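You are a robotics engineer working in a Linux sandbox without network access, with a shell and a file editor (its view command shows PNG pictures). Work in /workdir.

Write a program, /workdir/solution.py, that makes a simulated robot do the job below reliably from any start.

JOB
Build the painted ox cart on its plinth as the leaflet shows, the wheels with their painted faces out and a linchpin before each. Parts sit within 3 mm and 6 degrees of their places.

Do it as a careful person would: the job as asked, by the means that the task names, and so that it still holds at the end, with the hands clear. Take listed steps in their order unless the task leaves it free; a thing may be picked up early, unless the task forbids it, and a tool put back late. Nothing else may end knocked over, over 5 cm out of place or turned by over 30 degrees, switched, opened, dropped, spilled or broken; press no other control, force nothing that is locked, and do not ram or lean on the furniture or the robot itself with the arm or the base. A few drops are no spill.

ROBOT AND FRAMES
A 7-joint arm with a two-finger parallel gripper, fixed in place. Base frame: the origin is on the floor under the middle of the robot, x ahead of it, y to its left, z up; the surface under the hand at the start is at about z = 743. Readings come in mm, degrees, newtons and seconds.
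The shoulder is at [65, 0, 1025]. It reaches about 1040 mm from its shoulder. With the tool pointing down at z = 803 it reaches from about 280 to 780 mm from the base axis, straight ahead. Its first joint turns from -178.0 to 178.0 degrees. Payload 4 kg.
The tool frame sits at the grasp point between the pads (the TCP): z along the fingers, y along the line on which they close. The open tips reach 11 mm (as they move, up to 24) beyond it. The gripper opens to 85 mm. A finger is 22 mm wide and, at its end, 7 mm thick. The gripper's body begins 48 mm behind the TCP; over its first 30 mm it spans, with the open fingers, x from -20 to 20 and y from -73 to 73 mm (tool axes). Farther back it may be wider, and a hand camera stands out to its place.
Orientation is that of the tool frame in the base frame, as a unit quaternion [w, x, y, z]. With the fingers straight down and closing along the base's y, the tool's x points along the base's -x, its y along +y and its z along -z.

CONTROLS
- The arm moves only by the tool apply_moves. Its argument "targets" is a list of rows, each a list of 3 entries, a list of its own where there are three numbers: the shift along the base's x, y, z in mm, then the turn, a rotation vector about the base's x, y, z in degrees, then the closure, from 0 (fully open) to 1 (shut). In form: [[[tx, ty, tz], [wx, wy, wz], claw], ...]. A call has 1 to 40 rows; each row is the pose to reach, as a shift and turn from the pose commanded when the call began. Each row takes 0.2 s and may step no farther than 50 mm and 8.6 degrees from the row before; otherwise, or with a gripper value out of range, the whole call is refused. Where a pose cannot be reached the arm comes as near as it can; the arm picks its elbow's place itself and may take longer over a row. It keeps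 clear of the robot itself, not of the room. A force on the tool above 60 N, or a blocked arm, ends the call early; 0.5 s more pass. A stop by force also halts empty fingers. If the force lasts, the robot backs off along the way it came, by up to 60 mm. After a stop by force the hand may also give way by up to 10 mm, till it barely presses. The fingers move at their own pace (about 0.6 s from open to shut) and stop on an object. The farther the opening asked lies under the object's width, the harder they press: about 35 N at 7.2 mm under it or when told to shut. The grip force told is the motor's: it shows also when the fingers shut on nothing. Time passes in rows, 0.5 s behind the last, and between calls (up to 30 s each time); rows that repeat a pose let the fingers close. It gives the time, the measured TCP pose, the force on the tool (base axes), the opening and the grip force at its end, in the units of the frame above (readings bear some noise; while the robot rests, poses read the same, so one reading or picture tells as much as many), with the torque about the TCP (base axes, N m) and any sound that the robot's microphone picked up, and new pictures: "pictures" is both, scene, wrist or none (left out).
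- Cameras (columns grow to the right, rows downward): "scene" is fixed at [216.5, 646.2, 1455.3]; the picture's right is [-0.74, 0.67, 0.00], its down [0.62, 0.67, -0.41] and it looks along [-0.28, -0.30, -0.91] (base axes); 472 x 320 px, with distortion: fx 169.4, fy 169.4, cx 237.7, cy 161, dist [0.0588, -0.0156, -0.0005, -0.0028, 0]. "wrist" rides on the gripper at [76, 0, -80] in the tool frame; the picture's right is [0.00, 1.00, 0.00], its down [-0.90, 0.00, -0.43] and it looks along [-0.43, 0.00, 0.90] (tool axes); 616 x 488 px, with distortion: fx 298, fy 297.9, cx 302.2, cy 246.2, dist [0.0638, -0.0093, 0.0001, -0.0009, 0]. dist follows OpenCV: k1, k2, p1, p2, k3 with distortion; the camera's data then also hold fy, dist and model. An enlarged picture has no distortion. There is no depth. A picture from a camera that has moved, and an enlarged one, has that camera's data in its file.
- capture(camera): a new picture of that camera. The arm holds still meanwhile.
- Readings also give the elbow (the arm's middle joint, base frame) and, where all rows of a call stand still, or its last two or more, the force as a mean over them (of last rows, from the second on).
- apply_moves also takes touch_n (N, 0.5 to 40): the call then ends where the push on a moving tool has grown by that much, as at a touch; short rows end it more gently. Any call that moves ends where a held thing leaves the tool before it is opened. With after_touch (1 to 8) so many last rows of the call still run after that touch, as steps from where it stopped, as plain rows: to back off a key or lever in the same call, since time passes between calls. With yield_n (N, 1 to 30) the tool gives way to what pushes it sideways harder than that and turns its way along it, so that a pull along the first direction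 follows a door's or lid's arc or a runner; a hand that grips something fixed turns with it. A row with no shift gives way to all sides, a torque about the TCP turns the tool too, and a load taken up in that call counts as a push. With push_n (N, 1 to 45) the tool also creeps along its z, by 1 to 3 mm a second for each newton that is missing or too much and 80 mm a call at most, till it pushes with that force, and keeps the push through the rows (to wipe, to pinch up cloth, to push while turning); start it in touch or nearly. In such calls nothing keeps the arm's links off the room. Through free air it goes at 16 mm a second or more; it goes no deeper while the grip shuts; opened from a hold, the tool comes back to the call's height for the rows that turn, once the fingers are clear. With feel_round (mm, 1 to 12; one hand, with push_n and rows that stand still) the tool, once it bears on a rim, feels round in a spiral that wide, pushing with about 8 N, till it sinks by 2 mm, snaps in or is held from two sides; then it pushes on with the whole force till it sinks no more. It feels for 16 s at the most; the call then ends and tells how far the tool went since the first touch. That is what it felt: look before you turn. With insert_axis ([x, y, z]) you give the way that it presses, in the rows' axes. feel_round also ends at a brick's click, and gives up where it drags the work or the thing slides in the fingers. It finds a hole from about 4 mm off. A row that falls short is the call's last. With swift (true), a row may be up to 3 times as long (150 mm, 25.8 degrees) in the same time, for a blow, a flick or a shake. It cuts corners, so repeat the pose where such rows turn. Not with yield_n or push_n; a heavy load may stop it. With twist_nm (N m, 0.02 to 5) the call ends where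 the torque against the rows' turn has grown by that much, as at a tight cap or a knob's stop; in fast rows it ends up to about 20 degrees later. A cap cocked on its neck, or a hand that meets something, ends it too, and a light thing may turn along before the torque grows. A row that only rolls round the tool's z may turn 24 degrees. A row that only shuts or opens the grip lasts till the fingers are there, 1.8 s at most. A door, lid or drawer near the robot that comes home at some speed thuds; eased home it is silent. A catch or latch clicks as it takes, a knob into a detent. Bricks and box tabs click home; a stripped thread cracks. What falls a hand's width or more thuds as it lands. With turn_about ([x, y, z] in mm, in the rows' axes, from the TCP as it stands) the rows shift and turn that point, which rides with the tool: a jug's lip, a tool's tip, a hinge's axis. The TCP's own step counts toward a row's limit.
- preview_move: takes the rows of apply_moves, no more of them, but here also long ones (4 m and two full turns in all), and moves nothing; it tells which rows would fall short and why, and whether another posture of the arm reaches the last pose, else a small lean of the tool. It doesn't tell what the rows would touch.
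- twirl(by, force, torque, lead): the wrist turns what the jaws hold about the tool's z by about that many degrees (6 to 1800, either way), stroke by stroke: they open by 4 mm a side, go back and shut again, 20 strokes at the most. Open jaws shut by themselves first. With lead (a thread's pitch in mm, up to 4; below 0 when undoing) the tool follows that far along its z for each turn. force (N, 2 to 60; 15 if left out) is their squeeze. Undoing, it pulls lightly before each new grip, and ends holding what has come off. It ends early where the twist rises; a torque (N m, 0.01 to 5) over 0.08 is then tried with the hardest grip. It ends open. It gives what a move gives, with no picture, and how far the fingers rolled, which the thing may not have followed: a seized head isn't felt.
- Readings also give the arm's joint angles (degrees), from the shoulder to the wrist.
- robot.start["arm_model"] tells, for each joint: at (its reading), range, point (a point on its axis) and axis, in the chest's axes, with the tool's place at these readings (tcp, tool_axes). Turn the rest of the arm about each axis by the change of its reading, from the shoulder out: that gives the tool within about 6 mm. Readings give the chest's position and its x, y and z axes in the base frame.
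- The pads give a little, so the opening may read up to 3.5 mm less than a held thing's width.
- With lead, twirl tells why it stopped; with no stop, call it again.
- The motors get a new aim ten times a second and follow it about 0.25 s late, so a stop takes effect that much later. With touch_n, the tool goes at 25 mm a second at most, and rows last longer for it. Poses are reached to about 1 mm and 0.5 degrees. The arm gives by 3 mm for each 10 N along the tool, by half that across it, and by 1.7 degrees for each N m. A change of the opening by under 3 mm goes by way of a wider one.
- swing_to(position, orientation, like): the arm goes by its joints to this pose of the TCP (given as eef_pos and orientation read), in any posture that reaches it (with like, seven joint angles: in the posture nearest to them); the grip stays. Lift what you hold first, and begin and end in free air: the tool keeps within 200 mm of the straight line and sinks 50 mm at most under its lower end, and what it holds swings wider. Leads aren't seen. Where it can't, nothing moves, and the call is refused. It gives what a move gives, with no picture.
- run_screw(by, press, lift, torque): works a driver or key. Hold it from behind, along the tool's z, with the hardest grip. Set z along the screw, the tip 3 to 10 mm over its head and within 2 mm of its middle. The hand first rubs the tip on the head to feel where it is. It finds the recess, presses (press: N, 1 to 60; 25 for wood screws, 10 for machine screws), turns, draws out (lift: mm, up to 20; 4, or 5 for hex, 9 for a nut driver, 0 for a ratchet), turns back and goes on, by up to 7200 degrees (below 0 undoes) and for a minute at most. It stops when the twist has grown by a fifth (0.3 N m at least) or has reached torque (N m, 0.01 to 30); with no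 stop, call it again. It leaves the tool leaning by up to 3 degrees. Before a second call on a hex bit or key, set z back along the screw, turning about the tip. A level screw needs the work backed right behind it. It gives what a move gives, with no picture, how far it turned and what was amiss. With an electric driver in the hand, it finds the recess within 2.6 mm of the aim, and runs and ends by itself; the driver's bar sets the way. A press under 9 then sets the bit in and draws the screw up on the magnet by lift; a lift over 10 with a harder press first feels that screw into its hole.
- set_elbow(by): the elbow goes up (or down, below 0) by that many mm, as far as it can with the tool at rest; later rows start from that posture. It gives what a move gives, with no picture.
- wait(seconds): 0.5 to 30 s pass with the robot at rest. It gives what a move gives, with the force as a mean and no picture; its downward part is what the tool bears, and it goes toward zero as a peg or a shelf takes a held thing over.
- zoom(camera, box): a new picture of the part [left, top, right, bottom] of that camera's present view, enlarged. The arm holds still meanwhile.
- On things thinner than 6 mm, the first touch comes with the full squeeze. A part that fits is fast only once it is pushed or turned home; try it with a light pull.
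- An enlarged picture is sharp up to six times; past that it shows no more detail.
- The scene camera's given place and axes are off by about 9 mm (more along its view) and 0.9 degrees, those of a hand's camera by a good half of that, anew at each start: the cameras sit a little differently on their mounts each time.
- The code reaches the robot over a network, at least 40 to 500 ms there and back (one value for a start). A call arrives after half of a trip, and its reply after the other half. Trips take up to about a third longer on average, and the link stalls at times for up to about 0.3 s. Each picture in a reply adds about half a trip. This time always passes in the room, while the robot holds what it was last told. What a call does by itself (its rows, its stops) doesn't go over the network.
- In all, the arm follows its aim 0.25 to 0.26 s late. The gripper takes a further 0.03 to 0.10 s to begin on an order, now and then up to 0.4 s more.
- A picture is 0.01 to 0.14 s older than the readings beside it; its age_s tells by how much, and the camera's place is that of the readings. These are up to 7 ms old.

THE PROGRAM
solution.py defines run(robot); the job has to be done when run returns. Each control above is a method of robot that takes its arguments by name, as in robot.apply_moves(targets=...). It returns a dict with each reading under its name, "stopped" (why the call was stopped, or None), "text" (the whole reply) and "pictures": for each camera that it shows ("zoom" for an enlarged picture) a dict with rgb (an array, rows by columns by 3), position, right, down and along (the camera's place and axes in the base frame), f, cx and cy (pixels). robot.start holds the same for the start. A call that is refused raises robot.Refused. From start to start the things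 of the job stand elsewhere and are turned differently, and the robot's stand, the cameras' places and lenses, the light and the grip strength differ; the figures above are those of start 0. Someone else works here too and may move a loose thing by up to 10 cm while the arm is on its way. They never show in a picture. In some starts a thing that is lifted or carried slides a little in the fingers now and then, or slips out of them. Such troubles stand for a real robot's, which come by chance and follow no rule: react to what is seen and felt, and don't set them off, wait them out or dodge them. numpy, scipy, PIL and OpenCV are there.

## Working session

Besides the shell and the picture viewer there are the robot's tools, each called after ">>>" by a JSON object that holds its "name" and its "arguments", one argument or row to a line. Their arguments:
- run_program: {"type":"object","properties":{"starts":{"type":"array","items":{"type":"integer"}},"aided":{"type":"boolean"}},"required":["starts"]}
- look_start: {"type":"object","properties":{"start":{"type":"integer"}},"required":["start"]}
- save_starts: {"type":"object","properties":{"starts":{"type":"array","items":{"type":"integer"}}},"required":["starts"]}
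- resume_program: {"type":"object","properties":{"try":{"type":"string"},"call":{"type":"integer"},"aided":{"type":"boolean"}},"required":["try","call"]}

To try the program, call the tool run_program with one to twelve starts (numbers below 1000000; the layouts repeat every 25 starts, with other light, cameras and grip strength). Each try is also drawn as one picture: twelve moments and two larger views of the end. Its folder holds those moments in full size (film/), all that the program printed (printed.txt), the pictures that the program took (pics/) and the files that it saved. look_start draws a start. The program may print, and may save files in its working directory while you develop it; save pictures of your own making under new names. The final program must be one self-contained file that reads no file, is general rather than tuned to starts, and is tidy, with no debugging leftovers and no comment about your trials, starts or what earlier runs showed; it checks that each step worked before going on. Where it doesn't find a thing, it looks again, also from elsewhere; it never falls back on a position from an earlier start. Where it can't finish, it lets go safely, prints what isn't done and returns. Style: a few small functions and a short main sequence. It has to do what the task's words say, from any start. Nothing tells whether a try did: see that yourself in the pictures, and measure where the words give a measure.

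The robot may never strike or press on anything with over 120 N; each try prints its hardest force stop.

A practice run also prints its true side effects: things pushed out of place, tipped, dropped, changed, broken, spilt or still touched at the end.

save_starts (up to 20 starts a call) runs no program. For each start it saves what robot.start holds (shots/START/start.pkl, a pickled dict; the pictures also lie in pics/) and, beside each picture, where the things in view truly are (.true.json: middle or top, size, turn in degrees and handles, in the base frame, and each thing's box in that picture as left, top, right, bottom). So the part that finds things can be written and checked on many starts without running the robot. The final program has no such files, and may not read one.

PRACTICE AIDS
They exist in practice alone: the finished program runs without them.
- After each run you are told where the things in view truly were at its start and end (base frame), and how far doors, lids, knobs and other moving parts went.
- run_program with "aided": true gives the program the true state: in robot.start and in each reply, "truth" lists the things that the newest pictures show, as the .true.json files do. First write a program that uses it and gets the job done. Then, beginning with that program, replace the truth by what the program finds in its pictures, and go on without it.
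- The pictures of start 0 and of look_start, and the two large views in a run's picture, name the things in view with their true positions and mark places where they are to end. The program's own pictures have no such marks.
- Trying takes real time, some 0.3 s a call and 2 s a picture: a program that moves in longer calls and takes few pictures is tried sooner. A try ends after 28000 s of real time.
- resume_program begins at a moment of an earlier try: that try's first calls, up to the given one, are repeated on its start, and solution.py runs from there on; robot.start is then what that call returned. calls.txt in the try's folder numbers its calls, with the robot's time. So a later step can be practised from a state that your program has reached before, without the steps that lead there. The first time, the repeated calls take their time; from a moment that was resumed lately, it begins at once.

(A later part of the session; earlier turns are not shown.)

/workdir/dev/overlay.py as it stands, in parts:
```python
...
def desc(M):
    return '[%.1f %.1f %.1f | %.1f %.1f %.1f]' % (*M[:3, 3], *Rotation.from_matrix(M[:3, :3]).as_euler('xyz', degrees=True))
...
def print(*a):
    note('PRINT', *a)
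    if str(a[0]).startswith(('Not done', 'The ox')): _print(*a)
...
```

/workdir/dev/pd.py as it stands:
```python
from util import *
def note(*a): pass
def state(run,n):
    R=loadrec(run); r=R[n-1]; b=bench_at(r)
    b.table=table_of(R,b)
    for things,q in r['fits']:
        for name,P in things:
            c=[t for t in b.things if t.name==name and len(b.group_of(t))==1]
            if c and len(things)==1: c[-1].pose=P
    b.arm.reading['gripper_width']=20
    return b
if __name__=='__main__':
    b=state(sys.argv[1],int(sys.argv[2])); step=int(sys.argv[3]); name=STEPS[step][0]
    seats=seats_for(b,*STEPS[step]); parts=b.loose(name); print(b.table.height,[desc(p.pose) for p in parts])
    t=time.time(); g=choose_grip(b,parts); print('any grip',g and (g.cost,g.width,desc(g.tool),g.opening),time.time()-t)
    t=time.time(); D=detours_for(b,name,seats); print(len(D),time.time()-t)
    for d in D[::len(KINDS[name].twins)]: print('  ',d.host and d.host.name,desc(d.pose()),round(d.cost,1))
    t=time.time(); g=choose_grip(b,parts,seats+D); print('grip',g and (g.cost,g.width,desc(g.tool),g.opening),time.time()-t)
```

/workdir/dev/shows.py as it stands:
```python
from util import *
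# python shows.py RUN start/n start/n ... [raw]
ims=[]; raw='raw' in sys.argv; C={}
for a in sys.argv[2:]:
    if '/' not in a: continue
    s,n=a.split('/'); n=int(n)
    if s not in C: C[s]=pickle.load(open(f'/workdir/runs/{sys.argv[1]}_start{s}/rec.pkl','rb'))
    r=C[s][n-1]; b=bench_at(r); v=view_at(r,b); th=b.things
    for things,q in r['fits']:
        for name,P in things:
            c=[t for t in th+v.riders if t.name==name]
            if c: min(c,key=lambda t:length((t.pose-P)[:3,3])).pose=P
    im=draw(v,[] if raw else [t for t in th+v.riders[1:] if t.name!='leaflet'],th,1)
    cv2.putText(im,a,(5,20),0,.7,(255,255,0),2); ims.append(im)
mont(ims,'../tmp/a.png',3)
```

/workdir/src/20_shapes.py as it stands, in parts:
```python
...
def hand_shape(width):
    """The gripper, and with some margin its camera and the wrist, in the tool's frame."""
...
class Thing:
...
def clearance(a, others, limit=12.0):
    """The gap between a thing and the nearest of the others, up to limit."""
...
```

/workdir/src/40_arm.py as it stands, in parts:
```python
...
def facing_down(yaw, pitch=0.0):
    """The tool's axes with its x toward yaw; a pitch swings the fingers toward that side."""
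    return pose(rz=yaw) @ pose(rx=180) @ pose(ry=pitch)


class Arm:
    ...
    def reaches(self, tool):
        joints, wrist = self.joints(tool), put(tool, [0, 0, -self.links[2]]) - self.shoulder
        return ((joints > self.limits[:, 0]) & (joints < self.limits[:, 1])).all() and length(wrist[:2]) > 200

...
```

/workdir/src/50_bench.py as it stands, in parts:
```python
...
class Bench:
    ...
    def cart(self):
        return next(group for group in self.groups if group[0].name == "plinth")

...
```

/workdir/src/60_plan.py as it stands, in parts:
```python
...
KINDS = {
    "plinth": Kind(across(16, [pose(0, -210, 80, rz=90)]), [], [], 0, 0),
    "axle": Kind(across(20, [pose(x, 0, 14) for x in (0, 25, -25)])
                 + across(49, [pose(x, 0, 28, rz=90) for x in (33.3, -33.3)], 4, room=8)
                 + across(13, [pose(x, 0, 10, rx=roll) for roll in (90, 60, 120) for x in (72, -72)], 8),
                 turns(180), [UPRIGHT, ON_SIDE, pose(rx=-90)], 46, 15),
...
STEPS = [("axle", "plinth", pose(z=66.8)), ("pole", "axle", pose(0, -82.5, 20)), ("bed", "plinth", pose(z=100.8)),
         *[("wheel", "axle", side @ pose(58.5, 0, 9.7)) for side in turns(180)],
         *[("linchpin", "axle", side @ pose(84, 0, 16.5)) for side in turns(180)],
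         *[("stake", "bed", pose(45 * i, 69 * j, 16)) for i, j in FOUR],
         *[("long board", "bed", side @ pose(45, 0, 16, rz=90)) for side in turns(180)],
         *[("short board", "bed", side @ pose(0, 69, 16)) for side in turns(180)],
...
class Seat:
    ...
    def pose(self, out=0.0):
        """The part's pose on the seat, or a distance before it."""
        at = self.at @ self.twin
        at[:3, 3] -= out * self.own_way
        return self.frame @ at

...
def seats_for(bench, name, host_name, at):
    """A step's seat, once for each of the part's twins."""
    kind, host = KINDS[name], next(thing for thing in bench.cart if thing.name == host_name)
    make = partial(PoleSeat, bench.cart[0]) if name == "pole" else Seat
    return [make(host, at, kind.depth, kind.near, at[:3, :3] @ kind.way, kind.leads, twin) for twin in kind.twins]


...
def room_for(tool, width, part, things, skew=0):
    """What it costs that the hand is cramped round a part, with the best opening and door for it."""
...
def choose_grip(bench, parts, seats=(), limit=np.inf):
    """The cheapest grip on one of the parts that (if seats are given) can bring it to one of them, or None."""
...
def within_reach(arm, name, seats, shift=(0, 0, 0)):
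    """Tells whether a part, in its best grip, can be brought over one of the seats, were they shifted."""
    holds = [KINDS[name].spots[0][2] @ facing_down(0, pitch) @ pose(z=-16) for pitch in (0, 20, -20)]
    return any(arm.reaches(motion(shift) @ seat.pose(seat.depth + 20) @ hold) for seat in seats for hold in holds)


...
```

```bash
cd /workdir && grep "search plinth" runs/025_start105/log.txt | cut -c1-110; grep -n "plan yoke" runs/025_start105/log.txt | head -2 | cut -c1-150; grep -B12 -m1 "plan yoke" runs/025_start105/log.txt | cut -c1-160; cat > dev/t1.py <<'E'
from pd import *
b=state('025_start105',392); seats=seats_for(b,*STEPS[15]); arm=b.arm
print(desc(b.cart[0].pose),desc(seats[0].pose()),within_reach(arm,'yoke',seats))
print([(t.name,desc(t.pose)) for t in b.things if t.name in('leaflet','tin','yoke')])
for pitch in range(-60,61,10):
  for s in seats:
    hold=KINDS['yoke'].spots[0][2]@facing_down(0,pitch)@pose(z=-16); home=s.pose()@hold
    print(pitch,arm.reaches(home),arm.reaches(s.pose(34)@hold),room_for(home,16,Thing('yoke',s.pose()),b.things)[0],[t.name for t in b.things if clearance(Thing('hand',home,hand_shape(26)),[t])<2],end=' | ')
  print()
print(choose_grip(b,b.cart[:1]))
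E
cd dev; python t1.py 2>/dev/null
```

```text
  14.2 c10     search plinth 0.49 [491.8 282.4 743.5 | 0.0 0.0 136.7]
  54.5 c19     search plinth 0.45 [492.3 278.1 743.5 | 0.0 0.0 135.8]
 125.7 c38     search plinth 0.85 [557.3 309.2 744.0 | 0.0 0.0 136.7]
3408.1 c1425    search plinth 0.51 [559.7 306.9 744.0 | 0.0 0.0 137.4]
3651.8 c1483    search plinth 0.48 [559.4 307.0 744.0 | 0.0 0.0 137.2]
2472:3877.9 c1575 plan yoke 45.05 [409.5 415.9 775.2 | 180.0 0.0 62.8] lean 0.00 16 32 [0.0 0.0 0.0 | 0.0 0.0 0.0] 32
2530:3990.4 c1618 plan yoke 45.05 [404.9 416.8 775.2 | 180.0 0.0 57.8] lean 0.00 16 32 [0.0 0.0 0.0 | 0.0 0.0 -0.0] 32
3862.2 c1570    . apply (3, [0.0, 0.0, 47.2], 0.75)  [606.9 357.0 1023.5 | 179.8 0.3 -43.8] e [ 0.   0.2 -0.5] w20.8 F [0.3, -1.2, -0.5] 
3863.6 c1571    . apply (2, [0.0, 0.0, 0.0], 0.0)  [606.9 357.1 1023.9 | 179.8 0.3 -43.8] e [ 0.   0.3 -0.1] w85.3 F [-0.3, -0.5, -0.6] 
3871.1 c1572    . swing   [606.4 345.8 1018.9 | 179.9 -14.8 83.0] e [0.4 0.4 0.1] w85.3 F [0.4, -1.0, -0.3] 
3871.1 c1573   look 391 
3877.9 c1574    . swing   [596.8 359.4 1018.9 | -180.0 -15.1 -17.0] e [ 0.1 -0.3  0.1] w85.3 F [-0.7, 0.6, 0.4] 
3877.9 c1575   look 392 
3877.9 c1575      fit [392] plinth 14 q 0.71 n 805 [-0.32  0.17  0.    0.    0.    0.06]
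3877.9 c1575      fit [392] plinth 14 q 0.71 n 806 [-0.32  0.17  0.    0.    0.    0.06]
3877.9 c1575      fit [390, 391, 392] plinth 14 q 0.70 n 2752 [ 0.24 -0.17  0.    0.    0.   -0.03]
3877.9 c1575      fit [390, 391, 392] short board 1 q 0.91 n 90 [ 0.42  0.02 -0.34  0.03 -0.05 -0.11]
3877.9 c1575      fit [390, 391, 392] short board 1 q 0.93 n 98 [ 0.07  0.17 -0.41  0.17 -0.28  0.06]
3877.9 c1575 confirm 0.91 [0.3 0.3 -0.3 | 0.1 -0.0 -0.1] short board
3877.9 c1575 plan yoke 45.05 [409.5 415.9 775.2 | 180.0 0.0 62.8] lean 0.00 16 32 [0.0 0.0 0.0 | 0.0 0.0 0.0] 32
  559.2   307.3  744.0 |    0.0    0.0  137.2   702.0   461.3  838.8 |    0.0    0.0  137.2 False
[('yoke', '  409.5   415.9  744.0 |    0.0    0.0 -117.2'), ('tin', '  578.5   708.3  744.0 |    0.0    0.0  137.4'), ('leaflet', '  915.3   179.4  744.0 |    0.0    0.0   46.6')]
-60 False False inf ['pole'] | -60 False False inf ['pole', 'leaflet'] | 
-50 False False inf ['pole'] | -50 False False inf ['pole', 'leaflet'] | 
-40 False False inf ['pole'] | -40 False False inf ['pole', 'leaflet'] | 
-30 False False inf ['pole'] | -30 False False inf ['pole'] | 
-20 False False inf ['pole'] | -20 False False inf ['pole'] | 
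-10 False False inf ['pole'] | -10 False False inf ['pole'] | 
0 False False 1.0 ['pole'] | 0 False False 1.0 ['pole'] | 
10 False False inf ['pole'] | 10 False False inf ['pole'] | 
20 False False inf ['pole'] | 20 False False inf ['pole'] | 
30 False False inf ['pole'] | 30 False False inf ['pole'] | 
40 False False inf ['pole'] | 40 False False inf ['pole'] | 
50 False False inf ['pole', 'leaflet'] | 50 False False inf ['pole'] | 
60 False False inf ['pole', 'leaflet'] | 60 False False inf ['pole'] | 
None
```

```bash
cd /workdir && for s in 103 106 110 100; do echo == $s; grep -A11 -m1 " drag " runs/025_start$s/log.txt | grep -v TEXT | cut -c8-210; done; grep -A12 " drag long" runs/025_start103/log.txt | grep "push_n" | cut -c8-220 | head -3
```

```text
== 103
c680 drag long board [413.3 496.6 775.5 | 180.0 0.0 30.0] [-0.  0. 25.] [-32.    55.43   0.  ]
c681    . apply (2, [0.0, 0.0, 0.0], 1.0)  [421.3 548.1 888.8 | -179.7 9.9 142.3] e [0.1 0.9 0.6] w0.1 F [-0.4, -0.1, -0.5] 
c682    . apply (5, [0.0, 0.0, 87.1], 1.0)  [420.8 547.9 975.2 | -179.8 9.8 142.3] e [-0.4  0.7 -0. ] w0.1 F [-0.3, -0.3, -0.4] 
c683    . swing   [413.8 496.9 974.2 | -179.9 -0.1 30.3] e [0.5 0.3 0.5] w0.1 F [0.6, 0.0, 0.5] 
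c684    . apply (9, [0.0, 0.0, -172.0], 1.0)  [412.8 498.0 800.6 | 180.0 -0.1 30.3] e [-0.5  1.4 -1.1] w0.1 F [0.2, 0.7, -0.1] 
c685    . apply (1, [0.0, 0.0, -1.2], 1.0) {'touch_n': 2} [412.9 497.4 799.2 | 180.0 -0.1 30.3] e [-0.4  0.8 -1.3] w0.1 F [-0.4, -0.7, -0.1] 
c686    . apply (8, [0.0, 0.0, -22.0], 1.0) {'touch_n': 2} [413.0 496.7 778.1 | 180.0 -0.1 30.3] e [-0.3  0.1 -0.4] w0.1 F [0.2, 1.1, 0.8] 
c687    . apply (10, [0.0, 0.0, -9.0], 1.0) {'touch_n': 2} [413.9 496.6 778.2 | 180.0 -0.1 30.3] e [0.6 0.  8.7] w0.1 F [0.3, 0.8, 0.9] stopped in row 3: the force on the tool changed by as much as was a
c688    . apply (22, [-32.0, 55.4, 0.0], 1.0) {'push_n': 3, 'insert_axis': [0, 0, -1]} [380.7 551.9 766.9 | 180.0 -0.1 30.3] e [ -0.6  -0.1 -11.3] w0.1 F [0.6, -0.7, 2.9] 
c689    . apply (1, [-0.6, -0.1, -8.3], 1.0)  [380.7 551.9 766.8 | -179.9 -0.1 30.3] e [ 0.   0.  -3.1] w0.1 F [-1.5, -4.5, 14.0] 
c690    . apply (7, [0.0, 0.0, 25.0], 1.0) {'touch_n': 8} [380.9 551.4 784.2 | 179.9 -0.2 30.3] e [  0.2  -0.5 -10.7] w0.1 F [1.0, -0.6, 0.4] 
c691    . apply (2, [0.0, 0.0, 36.8], 1.0)  [382.0 551.8 819.9 | 180.0 -0.1 30.3] e [  1.3  -0.1 -11.8] w0.1 F [0.2, -0.6, -1.2] 
== 106
c411 drag linchpin [323.1 139.6 779.9 | 180.0 0.0 90.1] [-0. -0. 25.] [73.15 11.22  0.  ]
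c412    . apply (2, [0.0, 0.0, 0.0], 1.0)  [300.2 183.7 877.9 | 180.0 10.0 117.9] e [-0.3 -0.5 -0.1] w0.0 F [-0.8, 0.5, -0.1] 
c413    . apply (4, [0.0, 0.0, 62.6], 1.0)  [300.2 184.6 941.3 | 179.9 9.9 117.9] e [-0.3  0.4  0.7] w0.0 F [-0.4, -0.2, 0.3] 
c414    . swing   [322.9 139.1 939.3 | 179.8 0.1 90.3] e [-0.2 -0.5  0.3] w0.0 F [-0.5, -0.2, -0.2] 
c415    . apply (7, [-0.0, -0.0, -134.1], 1.0)  [323.0 139.0 805.2 | 179.9 0.1 90.2] e [-0.1 -0.6  0.3] w0.0 F [0.1, -0.1, 0.0] 
c416    . apply (8, [0.0, 0.0, -22.0], 1.0) {'touch_n': 2} [322.5 138.9 782.9 | 179.9 0.1 90.2] e [-0.6 -0.7 -0. ] w0.0 F [0.0, 0.4, -0.2] 
c417    . apply (10, [0.0, 0.0, -9.0], 1.0) {'touch_n': 2} [323.4 139.6 778.6 | 179.8 0.0 90.2] e [0.3 0.  4.7] w0.0 F [0.0, 0.4, 1.1] stopped in row 8: the force on the tool changed by as much as was as
c418    . apply (25, [73.1, 11.2, 0.0], 1.0) {'push_n': 3, 'insert_axis': [0, 0, -1]} [396.0 150.4 766.9 | 179.8 0.0 90.2] e [ -0.3  -0.4 -11.7] w0.0 F [-1.4, 0.1, 3.4] 
c419    . apply (1, [-0.3, -0.4, -8.7], 1.0)  [395.9 150.4 766.8 | 179.8 0.0 90.2] e [-0.1 -0.  -3.1] w0.0 F [-5.0, -1.4, 22.3] 
c420    . apply (7, [0.0, 0.0, 25.0], 1.0) {'touch_n': 8} [396.0 149.8 782.8 | 179.8 0.0 90.2] e [ -0.   -0.6 -12.1] w0.0 F [-0.8, 0.0, -0.6] 
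c421    . apply (1, [0.0, 0.0, 15.0], 1.0)  [395.4 149.7 797.7 | 179.8 0.0 90.2] e [ -0.6  -0.7 -12.2] w0.0 F [0.2, -0.9, 0.0] 
c421 PRINT Looking for the linchpin.
== 110
c606 drag stake [360.1 308.8 801.7 | 180.0 0.0 -51.6] [ 0.  0. 25.] [12.   20.78  0.  ]
c607    . apply (2, [0.0, 0.0, 0.0], 1.0)  [323.2 344.3 901.0 | -180.0 9.8 136.1] e [ 0.5  0.2 -0.2] w0.4 F [-0.6, 0.1, 0.3] 
c608    . apply (4, [0.0, 0.0, 74.1], 1.0)  [321.9 343.7 975.5 | 179.9 9.7 136.1] e [-0.8 -0.4  0.2] w0.4 F [0.3, -0.6, 0.0] 
c609    . swing   [360.3 309.1 973.7 | 179.8 -0.1 -51.6] e [ 0.2  0.3 -0. ] w0.4 F [0.5, 0.6, -0.2] 
c610    . apply (8, [0.0, 0.0, -147.0], 1.0)  [359.3 309.0 826.5 | 180.0 0.0 -51.6] e [-0.8  0.2 -0.2] w0.4 F [-0.3, -0.9, -0.3] 
c611    . apply (8, [0.0, 0.0, -22.0], 1.0) {'touch_n': 2} [360.6 308.6 804.9 | 180.0 0.0 -51.6] e [ 0.5 -0.2  0.2] w0.4 F [0.0, 0.6, -0.1] 
c612    . apply (10, [0.0, 0.0, -9.0], 1.0) {'touch_n': 2} [360.5 308.6 804.9 | 180.0 0.0 -51.6] e [ 0.4 -0.2  9.2] w0.4 F [1.0, 0.3, 0.0] stopped in row 3: the force on the tool changed by as much as wa
c613    . apply (9, [12.0, 20.8, 0.0], 1.0) {'push_n': 3, 'insert_axis': [0, 0, -1]} [371.8 329.1 804.7 | 180.0 0.0 -51.6] e [-0.3 -0.5 -0. ] w0.4 F [-0.1, -1.4, 2.9] 
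c614    . apply (1, [-0.3, -0.5, 3.0], 1.0)  [371.6 329.2 805.9 | 180.0 0.0 -51.6] e [-0.2  0.1 -1.8] w0.4 F [0.2, -0.8, 0.0] 
c615    . apply (7, [0.0, 0.0, 25.0], 1.0) {'touch_n': 8} [371.3 329.3 831.3 | -179.9 0.0 -51.6] e [-0.5  0.2 -1.4] w0.4 F [0.8, -0.9, 0.3] 
c616    . apply (1, [0.0, 0.0, 3.5], 1.0)  [371.4 329.5 834.8 | -179.9 0.0 -51.6] e [-0.4  0.4 -1.4] w0.4 F [0.1, -0.7, -0.2] 
c616 PRINT Looking for the stake.
== 100
c157 drag wheel [491.0 323.4 785.6 | 180.0 0.0 -43.5] [ 0.  0. 25.] [  8.8  -32.84   0.  ]
c158    . apply (2, [0.0, 0.0, 0.0], 1.0)  [460.5 361.7 880.4 | -180.0 10.0 126.9] e [-1.1 -0.4 -0.1] w0.3 F [-0.5, 0.0, 0.5] 
c159    . apply (3, [0.0, 0.0, 59.4], 1.0)  [461.4 361.1 940.7 | 179.9 10.0 126.9] e [-0.2 -1.   0.8] w0.3 F [0.3, 0.6, -0.9] 
c160    . swing   [491.4 323.3 938.7 | -180.0 -0.1 -43.6] e [ 0.4 -0.1  0.4] w0.3 F [0.5, 0.0, 0.4] 
c161    . apply (7, [0.0, 0.0, -127.7], 1.0)  [491.5 324.6 809.9 | -180.0 -0.1 -43.6] e [ 0.5  1.2 -0.7] w0.3 F [-0.1, 1.0, -0.3] 
c162    . apply (8, [0.0, 0.0, -22.0], 1.0) {'touch_n': 2} [490.7 323.1 787.8 | -180.0 -0.1 -43.6] e [-0.3 -0.3 -0.8] w0.3 F [0.4, -0.5, 0.1] 
c163    . apply (10, [0.0, 0.0, -9.0], 1.0) {'touch_n': 2} [491.0 323.6 784.8 | -180.0 -0.1 -43.6] e [0.  0.2 5.2] w0.3 F [-0.7, 0.7, -0.4] stopped in row 7: the force on the tool changed by as much as w
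c164    . apply (12, [8.8, -32.8, 0.0], 1.0) {'push_n': 3, 'insert_axis': [0, 0, -1]} [500.4 290.6 784.8 | -179.9 -0.1 -43.6] e [ 0.6  0.  -0. ] w0.3 F [0.7, 0.0, 2.6] 
c165    . apply (1, [0.6, 0.0, 3.0], 1.0)  [500.5 290.9 785.8 | -180.0 -0.1 -43.6] e [ 0.1  0.3 -2. ] w0.3 F [0.2, 0.6, -0.5] 
c166    . apply (7, [0.0, 0.0, 25.0], 1.0) {'touch_n': 8} [499.7 291.3 811.3 | -179.9 -0.1 -43.6] e [-0.7  0.7 -1.5] w0.3 F [0.5, 0.1, 0.4] 
c167    . apply (1, [0.0, 0.0, 2.8], 1.0)  [499.3 291.2 814.3 | -180.0 -0.1 -43.6] e [-1.1  0.6 -1.3] w0.3 F [-0.2, 0.3, -0.1] 
c167 PRINT Looking for the wheel.
c688    . apply (22, [-32.0, 55.4, 0.0], 1.0) {'push_n': 3, 'insert_axis': [0, 0, -1]} [380.7 551.9 766.9 | 180.0 -0.1 30.3] e [ -0.6  -0.1 -11.3] w0.1 F [0.6, -0.7, 2.9] 
c736    . apply (20, [-41.7, 41.7, 0.0], 1.0) {'push_n': 3, 'insert_axis': [0, 0, -1]} [371.0 538.8 766.8 | 179.8 -0.2 30.3] e [ -0.4   0.4 -11. ] w0.2 F [1.6, -0.4, 3.2] 
c780    . apply (22, [-32.0, 55.4, 0.0], 1.0) {'push_n': 3, 'insert_axis': [0, 0, -1]} [380.5 552.1 766.8 | 179.8 0.1 30.3] e [ -0.4   0.  -10.7] w0.0 F [0.0, -1.7, 4.4] 
```

```bash
cd /workdir/dev && python shows.py 025 100/228 100/280 100/330 108/233 110/216 104/176 105/200 102/280 100/375 107/254 107/293 107/328
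```

```text
(no output)
```

View /workdir/tmp/a.png

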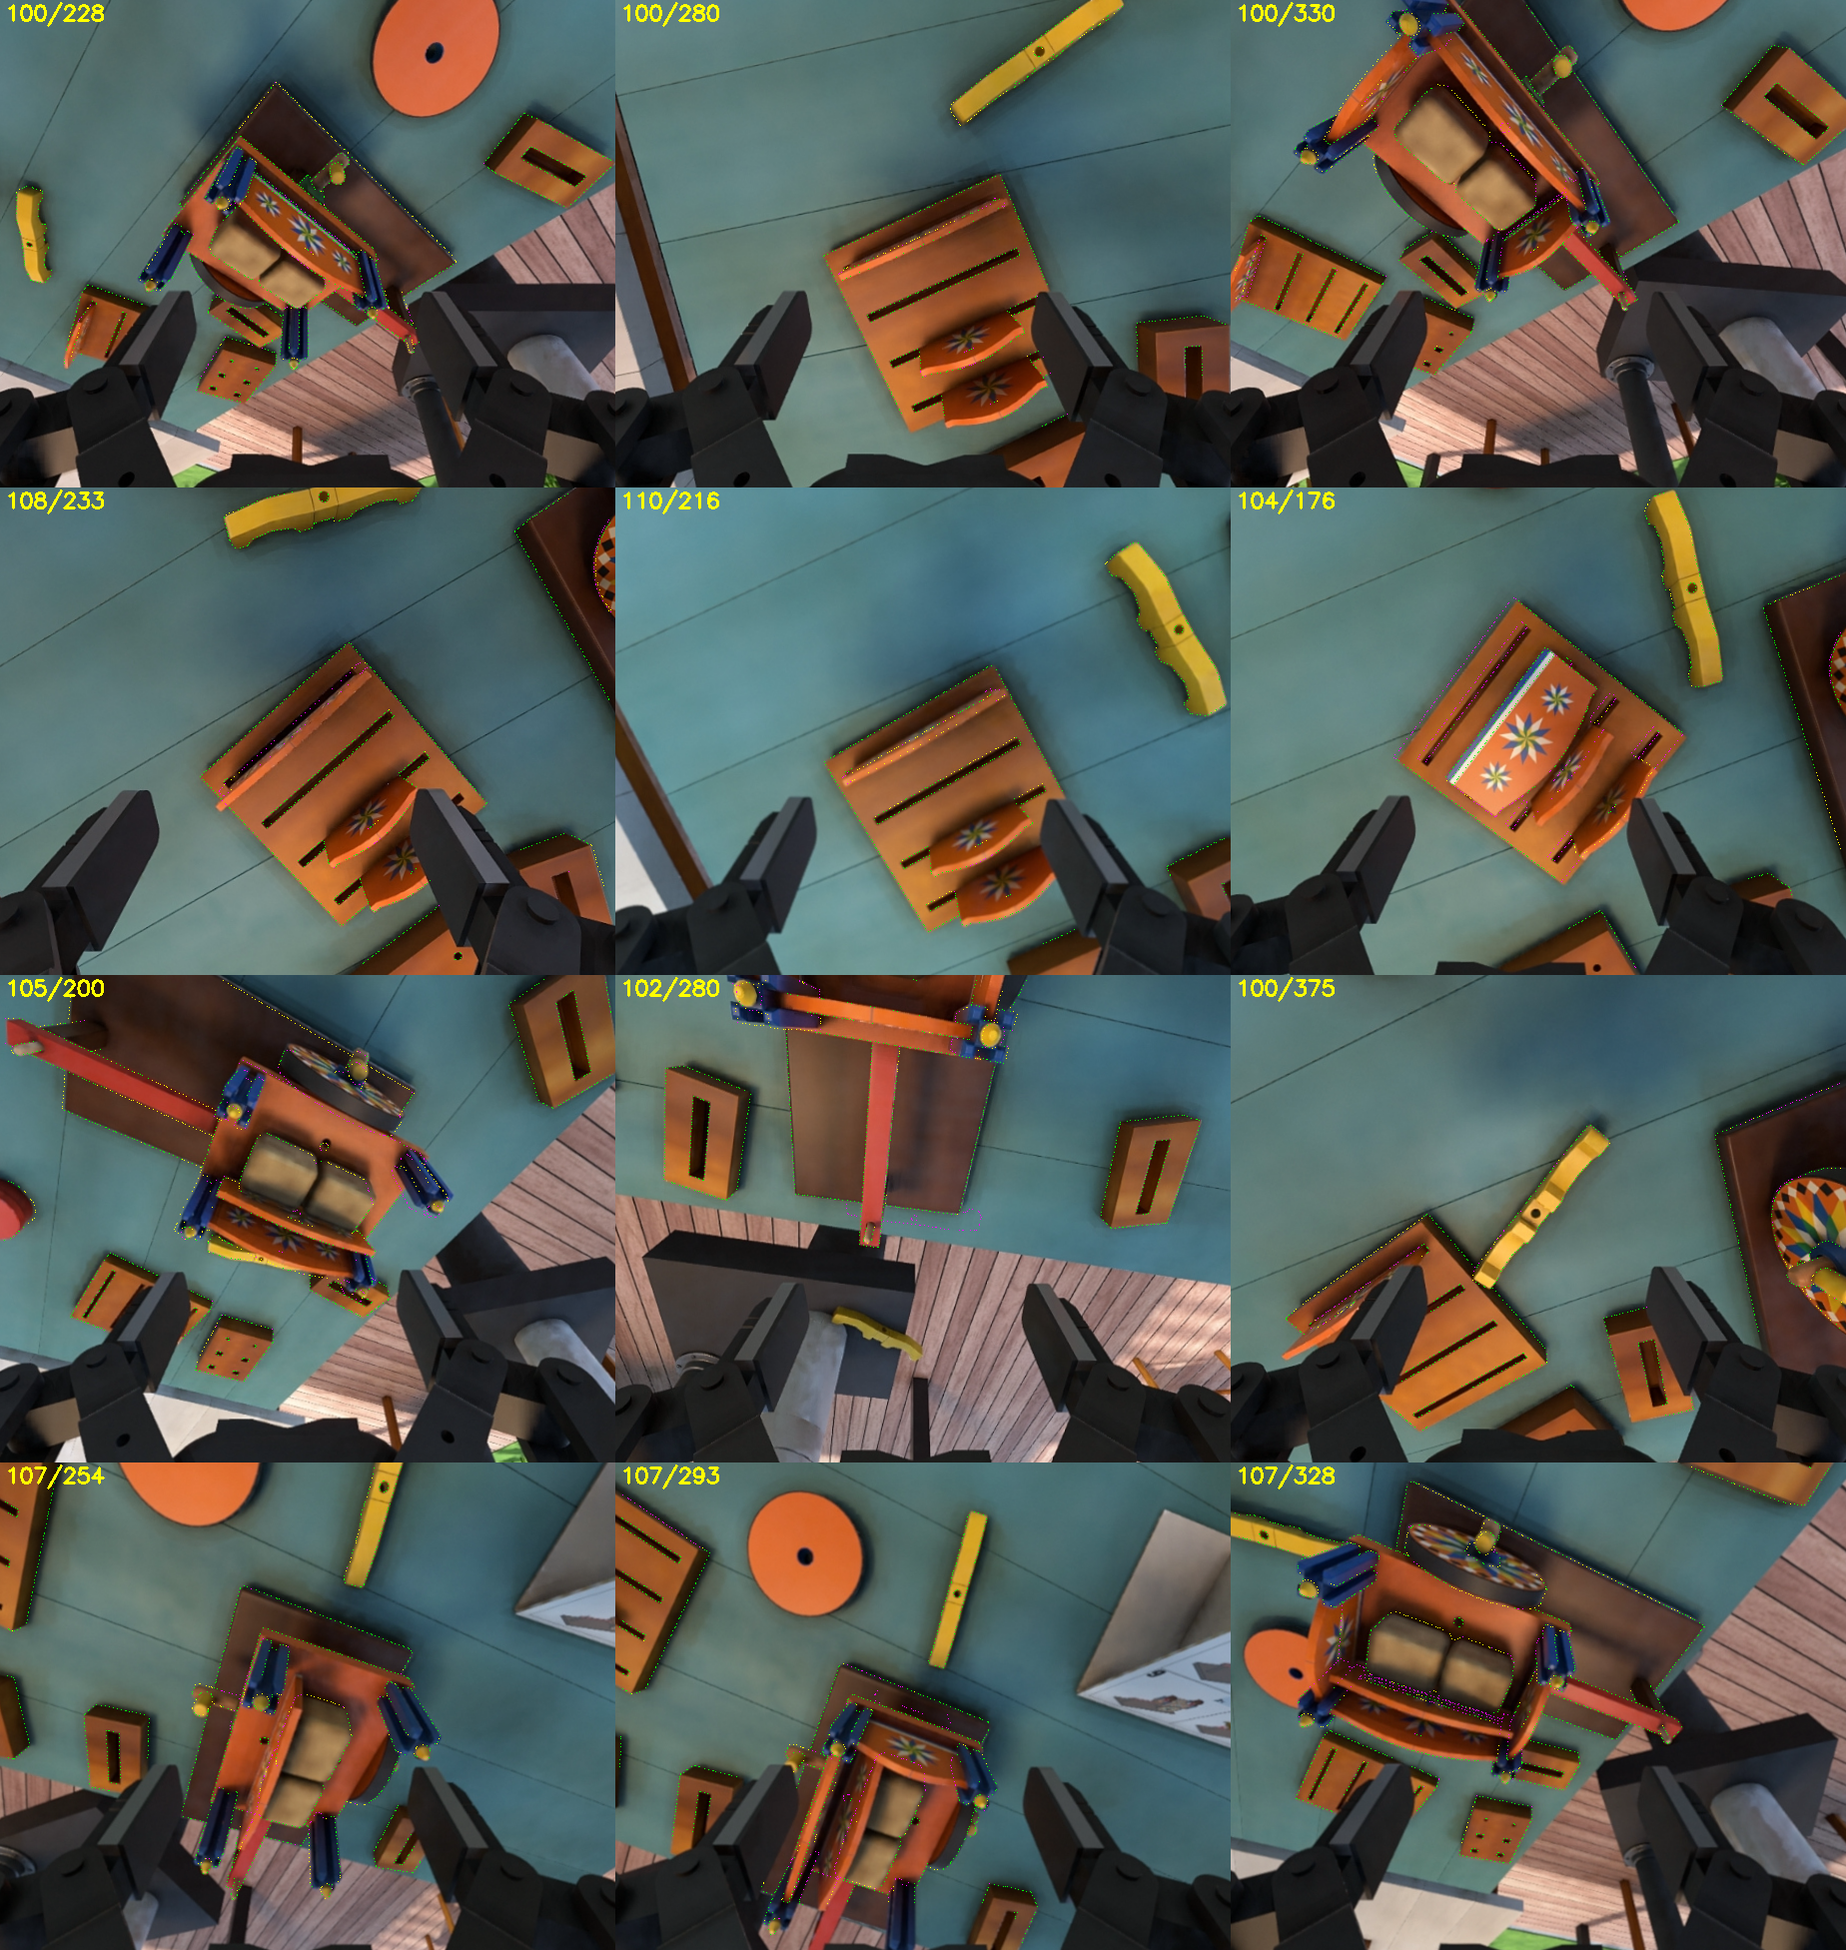

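```bash
cd /workdir; ls; wc -l src/*; cat mk.sh; cat src/10_geom.py src/20_shapes.py
```

```text
__pycache__
dev
e1.py
explib.py
lg.sh
mk.sh
mont.py
montage.py
old
pics
runs
shots
solution.py
src
start0
tab.py
tab2.py
tmp
   79 src/10_geom.py
  212 src/20_shapes.py
  199 src/30_vision.py
  128 src/35_search.py
  162 src/37_locate.py
  121 src/40_arm.py
  334 src/50_bench.py
  370 src/60_plan.py
  310 src/70_build.py
 1915 total
#!/bin/bash
cd /workdir; cat src/*.py > solution.py
[ "$1" = final ] || cat dev/overlay.py $1 >> solution.py
python -m py_compile solution.py && wc -l solution.py
"""Builds the painted ox cart on its plinth, in the order of the leaflet.

Every thing on the table has a model made of convex solids. The models are found in the wrist
camera's pictures by colour and fitted to the edges; the same models keep the hand clear of things.
Lengths are in mm, angles in degrees, and poses are 4 x 4 matrices.
"""
import itertools
from functools import cached_property, lru_cache, partial

import cv2
import numpy as np
from scipy.spatial import ConvexHull, cKDTree
from scipy.spatial.transform import Rotation


# ---------------------------------------------------------------- poses

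def pose(x=0.0, y=0.0, z=0.0, rx=0.0, ry=0.0, rz=0.0):
    out = np.eye(4)
    out[:3, :3] = Rotation.from_euler("xyz", [rx, ry, rz], degrees=True).as_matrix()
    out[:3, 3] = x, y, z
    return out


def pose_of(position, axes):
    out = np.eye(4)
    out[:3, :3], out[:3, 3] = Rotation.from_matrix(axes).as_matrix(), position
    return out


def motion(shift=(0, 0, 0), turn=(0, 0, 0), about=(0, 0, 0)):
    """A turn (rotation vector) about a point, then a shift."""
    out = np.eye(4)
    out[:3, :3] = cv2.Rodrigues(np.radians(turn))[0]
    out[:3, 3] = np.add(shift, about) - out[:3, :3] @ about
    return out


def inv(m):
    return np.linalg.inv(m)


def put(m, points):
    return np.asarray(points, float) @ m[:3, :3].T + m[:3, 3]


def turn_between(a, b):
    """The rotation vector, in base axes, that turns pose a into pose b."""
    return Rotation.from_matrix(b[:3, :3] @ a[:3, :3].T).as_rotvec(degrees=True)


def raised(tool, by):
    return motion([0, 0, by]) @ tool


def part_way(a, b, share):
    return motion((b - a)[:3, 3] * share, turn_between(a, b) * share, a[:3, 3]) @ a


def between(a, b, count):
    return [part_way(a, b, share) for share in np.linspace(0, 1, count)]


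def length(v):
    return np.linalg.norm(v, axis=-1)


def unit(v):
    return v / np.maximum(length(v), 1e-9)[..., None]


def heading(v):
    return np.degrees(np.arctan2(v[1], v[0]))


def wrap(angle):
    return (angle + 180) % 360 - 180


# ---------------------------------------------------------------- models

PAINTS = dict(table=(92, 125, 122), brown=(95, 58, 46), wood=(185, 133, 100), red=(188, 60, 52),
              green=(58, 112, 73), orange=(182, 85, 40), rack=(165, 85, 38), sack=(170, 135, 90),
              yellow=(220, 170, 50), brass=(135, 100, 35), blue=(39, 53, 90), tyre=(61, 55, 56),
              hole=(35, 18, 14), white=(185, 172, 170), hand=(35, 35, 38), motley=(150, 120, 90))
PAINT = {name: i for i, name in enumerate(PAINTS)}


class Shape:
    """A union of convex solids, each given as (paint, corner points)."""

    def __init__(self, *solids):
        planes, edges, self.faces = [], [], []
        for paint, corners in solids:
            hull = ConvexHull(corners)
            planes.append(np.unique(hull.equations.round(5), axis=0))
            normal = hull.equations[:, :3]
            self.faces += zip(hull.points[hull.simplices], normal, itertools.repeat(PAINT[paint]))
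            for i, side in np.argwhere(hull.neighbors > np.arange(len(normal))[:, None]):
                j = hull.neighbors[i, side]
                if normal[i] @ normal[j] < 0.9999 and paint != "motley":
                    a, b = hull.points[np.delete(hull.simplices[i], side)]
                    count = int(length(b - a) / 1.5) + 1
                    along = a + (np.arange(count)[:, None] + 0.5) / count * (b - a)
                    edges.append(np.c_[along, np.tile(np.r_[unit(b - a), normal[i], normal[j], PAINT[paint]],
                                                      (count, 1))])
        self.planes = np.vstack(planes)
        self.first = np.cumsum([0] + [len(p) for p in planes[:-1]])
        self.paints = np.array([PAINT[paint] for paint, _ in solids])
        edges = np.vstack(edges)
        self.points, self.along, self.normal_a, self.normal_b = np.split(edges[:, :12], 4, axis=1)
        self.edge_paints = edges[:, 12].astype(int)
        self.corners = np.vstack([corners for _, corners in solids])
        self.low, self.high = self.corners.min(0), self.corners.max(0)
        self.middle, self.radius = (self.low + self.high) / 2, length(self.high - self.low) / 2
        self.sparse = self.points[np.unique(self.points // 5, axis=0, return_index=True)[1]]

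    def hit(self, origins, rays):
        """How far along each ray the shape is met (inf if not), and the paint there."""
        gap = -(origins @ self.planes[:, :3].T + self.planes[:, 3])
        rate = rays @ self.planes[:, :3].T + 1e-9
        reach = gap / rate
        enter = np.maximum.reduceat(np.where(rate < 0, reach, -np.inf), self.first, axis=1)
        leave = np.minimum.reduceat(np.where(rate > 0, reach, np.inf), self.first, axis=1)
        enter[(enter > leave) | (enter < 0)] = np.inf
        return enter.min(1), self.paints[enter.argmin(1)]

    def heights(self, points):
        """How far each point is from the shape (below 0 inside)."""
        return np.maximum.reduceat(points @ self.planes[:, :3].T + self.planes[:, 3], self.first, axis=1).min(1)

    def distance(self, points, limit):
        """The least distance of these points from the shape, up to limit."""
        near = ((points > self.low - limit) & (points < self.high + limit)).all(1)
        return self.heights(points[near]).min(initial=limit)

    @cached_property
    def skin(self):
        """Points strewn evenly over the outside, about the middle: their places, normals and paints."""
        triangles, normals, paints = map(np.array, zip(*self.faces))
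        area = length(np.cross(triangles[:, 1] - triangles[:, 0], triangles[:, 2] - triangles[:, 0]))
        face = np.searchsorted(np.cumsum(area) / area.sum(), (np.arange(6000) + 0.5) / 6000)
        points = np.einsum("ij,ijk->ik", np.random.default_rng(0).dirichlet([1, 1, 1], 6000), triangles[face])
        outer = np.flatnonzero(self.heights(points + 0.02 * normals[face]) > 0)
        outer = outer[np.linspace(0, len(outer) - 1, 240).astype(int)]
        return np.float32(points[outer] - self.middle), np.float32(normals[face[outer]]), paints[face[outer]]


def box(xs, ys, zs):
    return np.array(list(itertools.product(xs, ys, zs)), float)


def bar(x, y, zs, at=(0, 0)):
    return box((at[0] - x, at[0] + x), (at[1] - y, at[1] + y), zs)


def rod(profile, at=pose(), sides=20):
    """A solid of revolution about z from (z, radius) pairs."""
    angle = (np.arange(sides) + 0.5) * 2 * np.pi / sides
    return put(at, [(r * np.cos(a), r * np.sin(a), z) for z, r in profile for a in angle])


def plate(outline, half):
    """An outline in x and z, drawn out to both sides along y."""
    return np.array([(x, y, z) for x, z in outline for y in (-half, half)], float)


def mirrored(*solids):
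    return [(paint, corners * [side, 1, 1]) for paint, corners in solids for side in (1, -1)]


def hole(radius, *at, **turn):
    return "hole", rod([(-0.05, radius), (0.05, radius)], pose(*at, **turn))


def slot(x, y, z, at=(0, 0)):
    return "hole", bar(x, y, (z - 0.05, z + 0.05), at)


def peg(x, y, foot, top):
    return "wood", rod([(foot, 3), (top - 3, 3), (top, 1.5)], pose(x, y))


def board(half, flowers):
    arch = [((half - 6) * t, 50 + 11.5 * np.cos(t * np.pi / 2)) for t in np.linspace(-1, 1, 13)]
    stripes = [(paint, bar(half, 2.5, zs)) for paint, zs in (("blue", (0, 4)), ("white", (4, 8)), ("orange", (8, 50)))]
    return Shape(*stripes, ("orange", plate(arch, 2.5)),
                 *[("motley", rod([(-2.55, r), (2.55, r)], pose(x, 0, 30.5, rx=90), 10)) for x, r in flowers])


FOUR = [(1, 1), (1, -1), (-1, 1), (-1, -1)]
SHAPES = {
    # The plinth's frame is the cart's: on the table under the axle, x along the axle, y to the rear.
    "plinth": Shape(("brown", box((-87.2, 87.2), (-234.2, 79.2), (4, 18))), ("brown", bar(40, 10, (0, 67))),
                    ("brown", bar(8, 8, (0, 87), (0, -210))),
                    peg(-30, 0, 67, 113), peg(30, 0, 67, 113), peg(0, -210, 87, 123)),
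    "axle": Shape(("green", bar(58, 10, (0, 20))),
                  *mirrored(("green", box((8.6, 58), (-10, 10), (0, 34))), hole(3.5, 30, 0, 34),
                            ("wood", rod([(58, 6.5), (93, 6.5), (96, 4.5)], pose(z=10, ry=90))),
                            hole(2.8, 84, 0, 16.45))),
    "pole": Shape(("red", bar(8, 147.5, (0, 14))), hole(3.5, 0, -127.5, 14), hole(3.5, 0, -127.5, 0)),
    "bed": Shape(("orange", bar(56, 80, (0, 16))), *mirrored(hole(3.5, 30, 0, 16)),
                 *[slot(5, 5, 16, (45 * i, 69 * j)) for i, j in FOUR],
                 *[("sack", np.vstack([bar(20 - a, 24.5 - b, zs, (0, y)) for a, b, zs in
                                       ((0, 5, (16, 45)), (5, 0, (16, 45)), (5, 5, (16, 50)))]))
                   for y in (-25, 25)]),
    # The wheel's x is its axis, from the plain face to the painted one.
    "wheel": Shape(("tyre", rod([(0, 55), (12, 55)], pose(ry=90), 48)),
                   ("orange", rod([(-0.05, 53.7), (12.05, 53.7)], pose(ry=90), 48)),
                   ("motley", rod([(12, 50), (12.1, 50)], pose(ry=90))),
                   ("blue", rod([(12, 14), (18, 12)], pose(ry=90))),
                   ("blue", rod([(-0.1, 8), (0, 8)], pose(ry=90)))),
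    "linchpin": Shape(("yellow", rod([(0, 5.9), (18.5, 5.9), (20, 4.7)])),
                      ("brass", rod([(-17.7, 0.9), (-15.5, 2.1), (0, 2.1)]))),
    "stake": Shape(("blue", bar(4.5, 4.5, (0, 60))), ("wood", bar(4.5, 4.5, (-14, 0))),
                   ("yellow", rod([(60, 2.5), (63, 4.4), (69, 1.6)], sides=10)),
                   *[("blue", np.vstack([bar(3, 3, (0, 55), (6 * i, 6 * j)), bar(1.4, 1.4, (59,), (6 * i, 6 * j))]))
                     for i, j in FOUR]),
    "long board": board(63.6, [(0, 19), (39, 12), (-39, 12)]),
    "short board": board(39.8, [(0, 19)]),
    "yoke": Shape(("yellow", bar(8.6, 8, (6, 22))), hole(3.5, 0, 0, 22), *mirrored(
        ("yellow", plate([(8.6, 0), (20, 0), (25, 8), (25, 23), (8.6, 22)], 8)),
        ("yellow", plate([(25, 8), (42, 12), (42, 24.2), (25, 23)], 8)),
        ("yellow", plate([(42, 12), (57, 8), (57, 21), (42, 24.2)], 8)),
        ("yellow", plate([(57, 8), (62, 0), (72, 0), (73.8, 14), (72, 18), (57, 21)], 8)))),
    "wheel rest": Shape(("rack", bar(29.5, 54.5, (0, 24))), slot(7, 40, 24)),
    "stake rack": Shape(("rack", bar(72, 48, (0, 25))), hole(3.3, 48, 24, 25), hole(3.3, 48, -24, 25),
                        *[slot(6, 6, 25, (24 * i - 24, 24 * j)) for i, j in FOUR]),
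    "board rack": Shape(("rack", bar(78, 85, (0, 17))), *[slot(67.3, 3.3, 17, (0, y)) for y in (-66, -22, 22, 66)]),
    "tin": Shape(("red", rod([(0, 37.5), (34, 37.5)], sides=32))),
    "leaflet": Shape(("white", plate([(0, 0), (150, 0), (150, 258)], 211))),
    "mast": Shape(("hand", rod([(740, 35), (1600, 35)], pose(-60, 155), 8))),
}

# What stands together on the table at the start, the one at the bottom first.
WHEEL_IN_REST = [("wheel rest", pose()), ("wheel", pose(-6, 0, 61))]
BOARD_SLOTS = [("short board" if y < 0 else "long board", pose(0, y, 5)) for y in (-66, -22, 22, 66)]
STAKE_SOCKETS = [("stake", pose(24 * i - 24, 24 * j, 25)) for i, j in FOUR]
KITS = [[("plinth", pose())], [("axle", pose())], [("pole", pose())], [("bed", pose())], [("yoke", pose())],
        [("board rack", pose()), *BOARD_SLOTS], [("stake rack", pose()), *STAKE_SOCKETS],
        WHEEL_IN_REST, WHEEL_IN_REST, [("tin", pose())], [("leaflet", pose())]]
SMALL_KITS = [[("linchpin", pose(z=5.9, ry=90))]] * 2


def tip_reach(width):
    """How far the finger tips reach beyond the TCP at this opening."""
    return np.sqrt(57 ** 2 - (width / 2 - 5.5) ** 2) - 32.7


@lru_cache(None)
def hand_shape(width):
    """The gripper, and with some margin its camera and the wrist, in the tool's frame."""
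    y, tip = width / 2, tip_reach(width)
    finger = [box((-11, 11), (y, y + 7.5), (tip - 38, tip)), box((-10, 10), (y + 7, y + 13), (tip - 44, tip - 6)),
              np.vstack([box((-19, 19), (y, y + 12), (tip - 43,)), box((-19, 19), (6, 22), (-82,))]),
              np.vstack([box((-14, 14), (y + 3, y + 14), (tip - 38,)), box((-14, 14), (y + 28,), (tip - 48,)),
                         box((-14, 14), (20, 61 + width / 7), (-64 - width / 5, -75 - width / 5))])]
    body = [bar(20, 20, (-105, -48)), bar(20, 43, (-105, -66)), rod([(-240, 43), (-98, 43)], sides=10),
            rod([(-360, 60), (-250, 60), (-230, 43)], sides=10), box((-60, -30), (-26, 26), (-126, -79)),
            box((30, 81), (-52, 52), (-168, -133)), box((30, 70), (-12, 12), (-130, -100)),
            plate([(56, -91), (87, -76), (103, -107), (71, -122)], 19)]
    return Shape(*[("hand", c * [1, side, 1]) for c in finger for side in (1, -1)], *[("hand", c) for c in body])


class Thing:
    def __init__(self, name, at, shape=None):
        self.name, self.pose, self.shape = name, at, shape or SHAPES[name]

    @property
    def middle(self):
        return put(self.pose, self.shape.middle)


def clearance(a, others, limit=12.0):
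    """The gap between a thing and the nearest of the others, up to limit."""
    for b in others:
        if length(a.middle - b.middle) < a.shape.radius + b.shape.radius + limit:
            a_in_b = inv(b.pose) @ a.pose
            limit = min(b.shape.distance(put(a_in_b, a.shape.sparse), limit),
                        a.shape.distance(put(inv(a_in_b), b.shape.sparse), limit))
    return limit


def lowest(things):
    return min(put(thing.pose, thing.shape.corners)[:, 2].min() for thing in things)


def highest(things):
    return max(put(thing.pose, thing.shape.corners)[:, 2].max() for thing in things)
```

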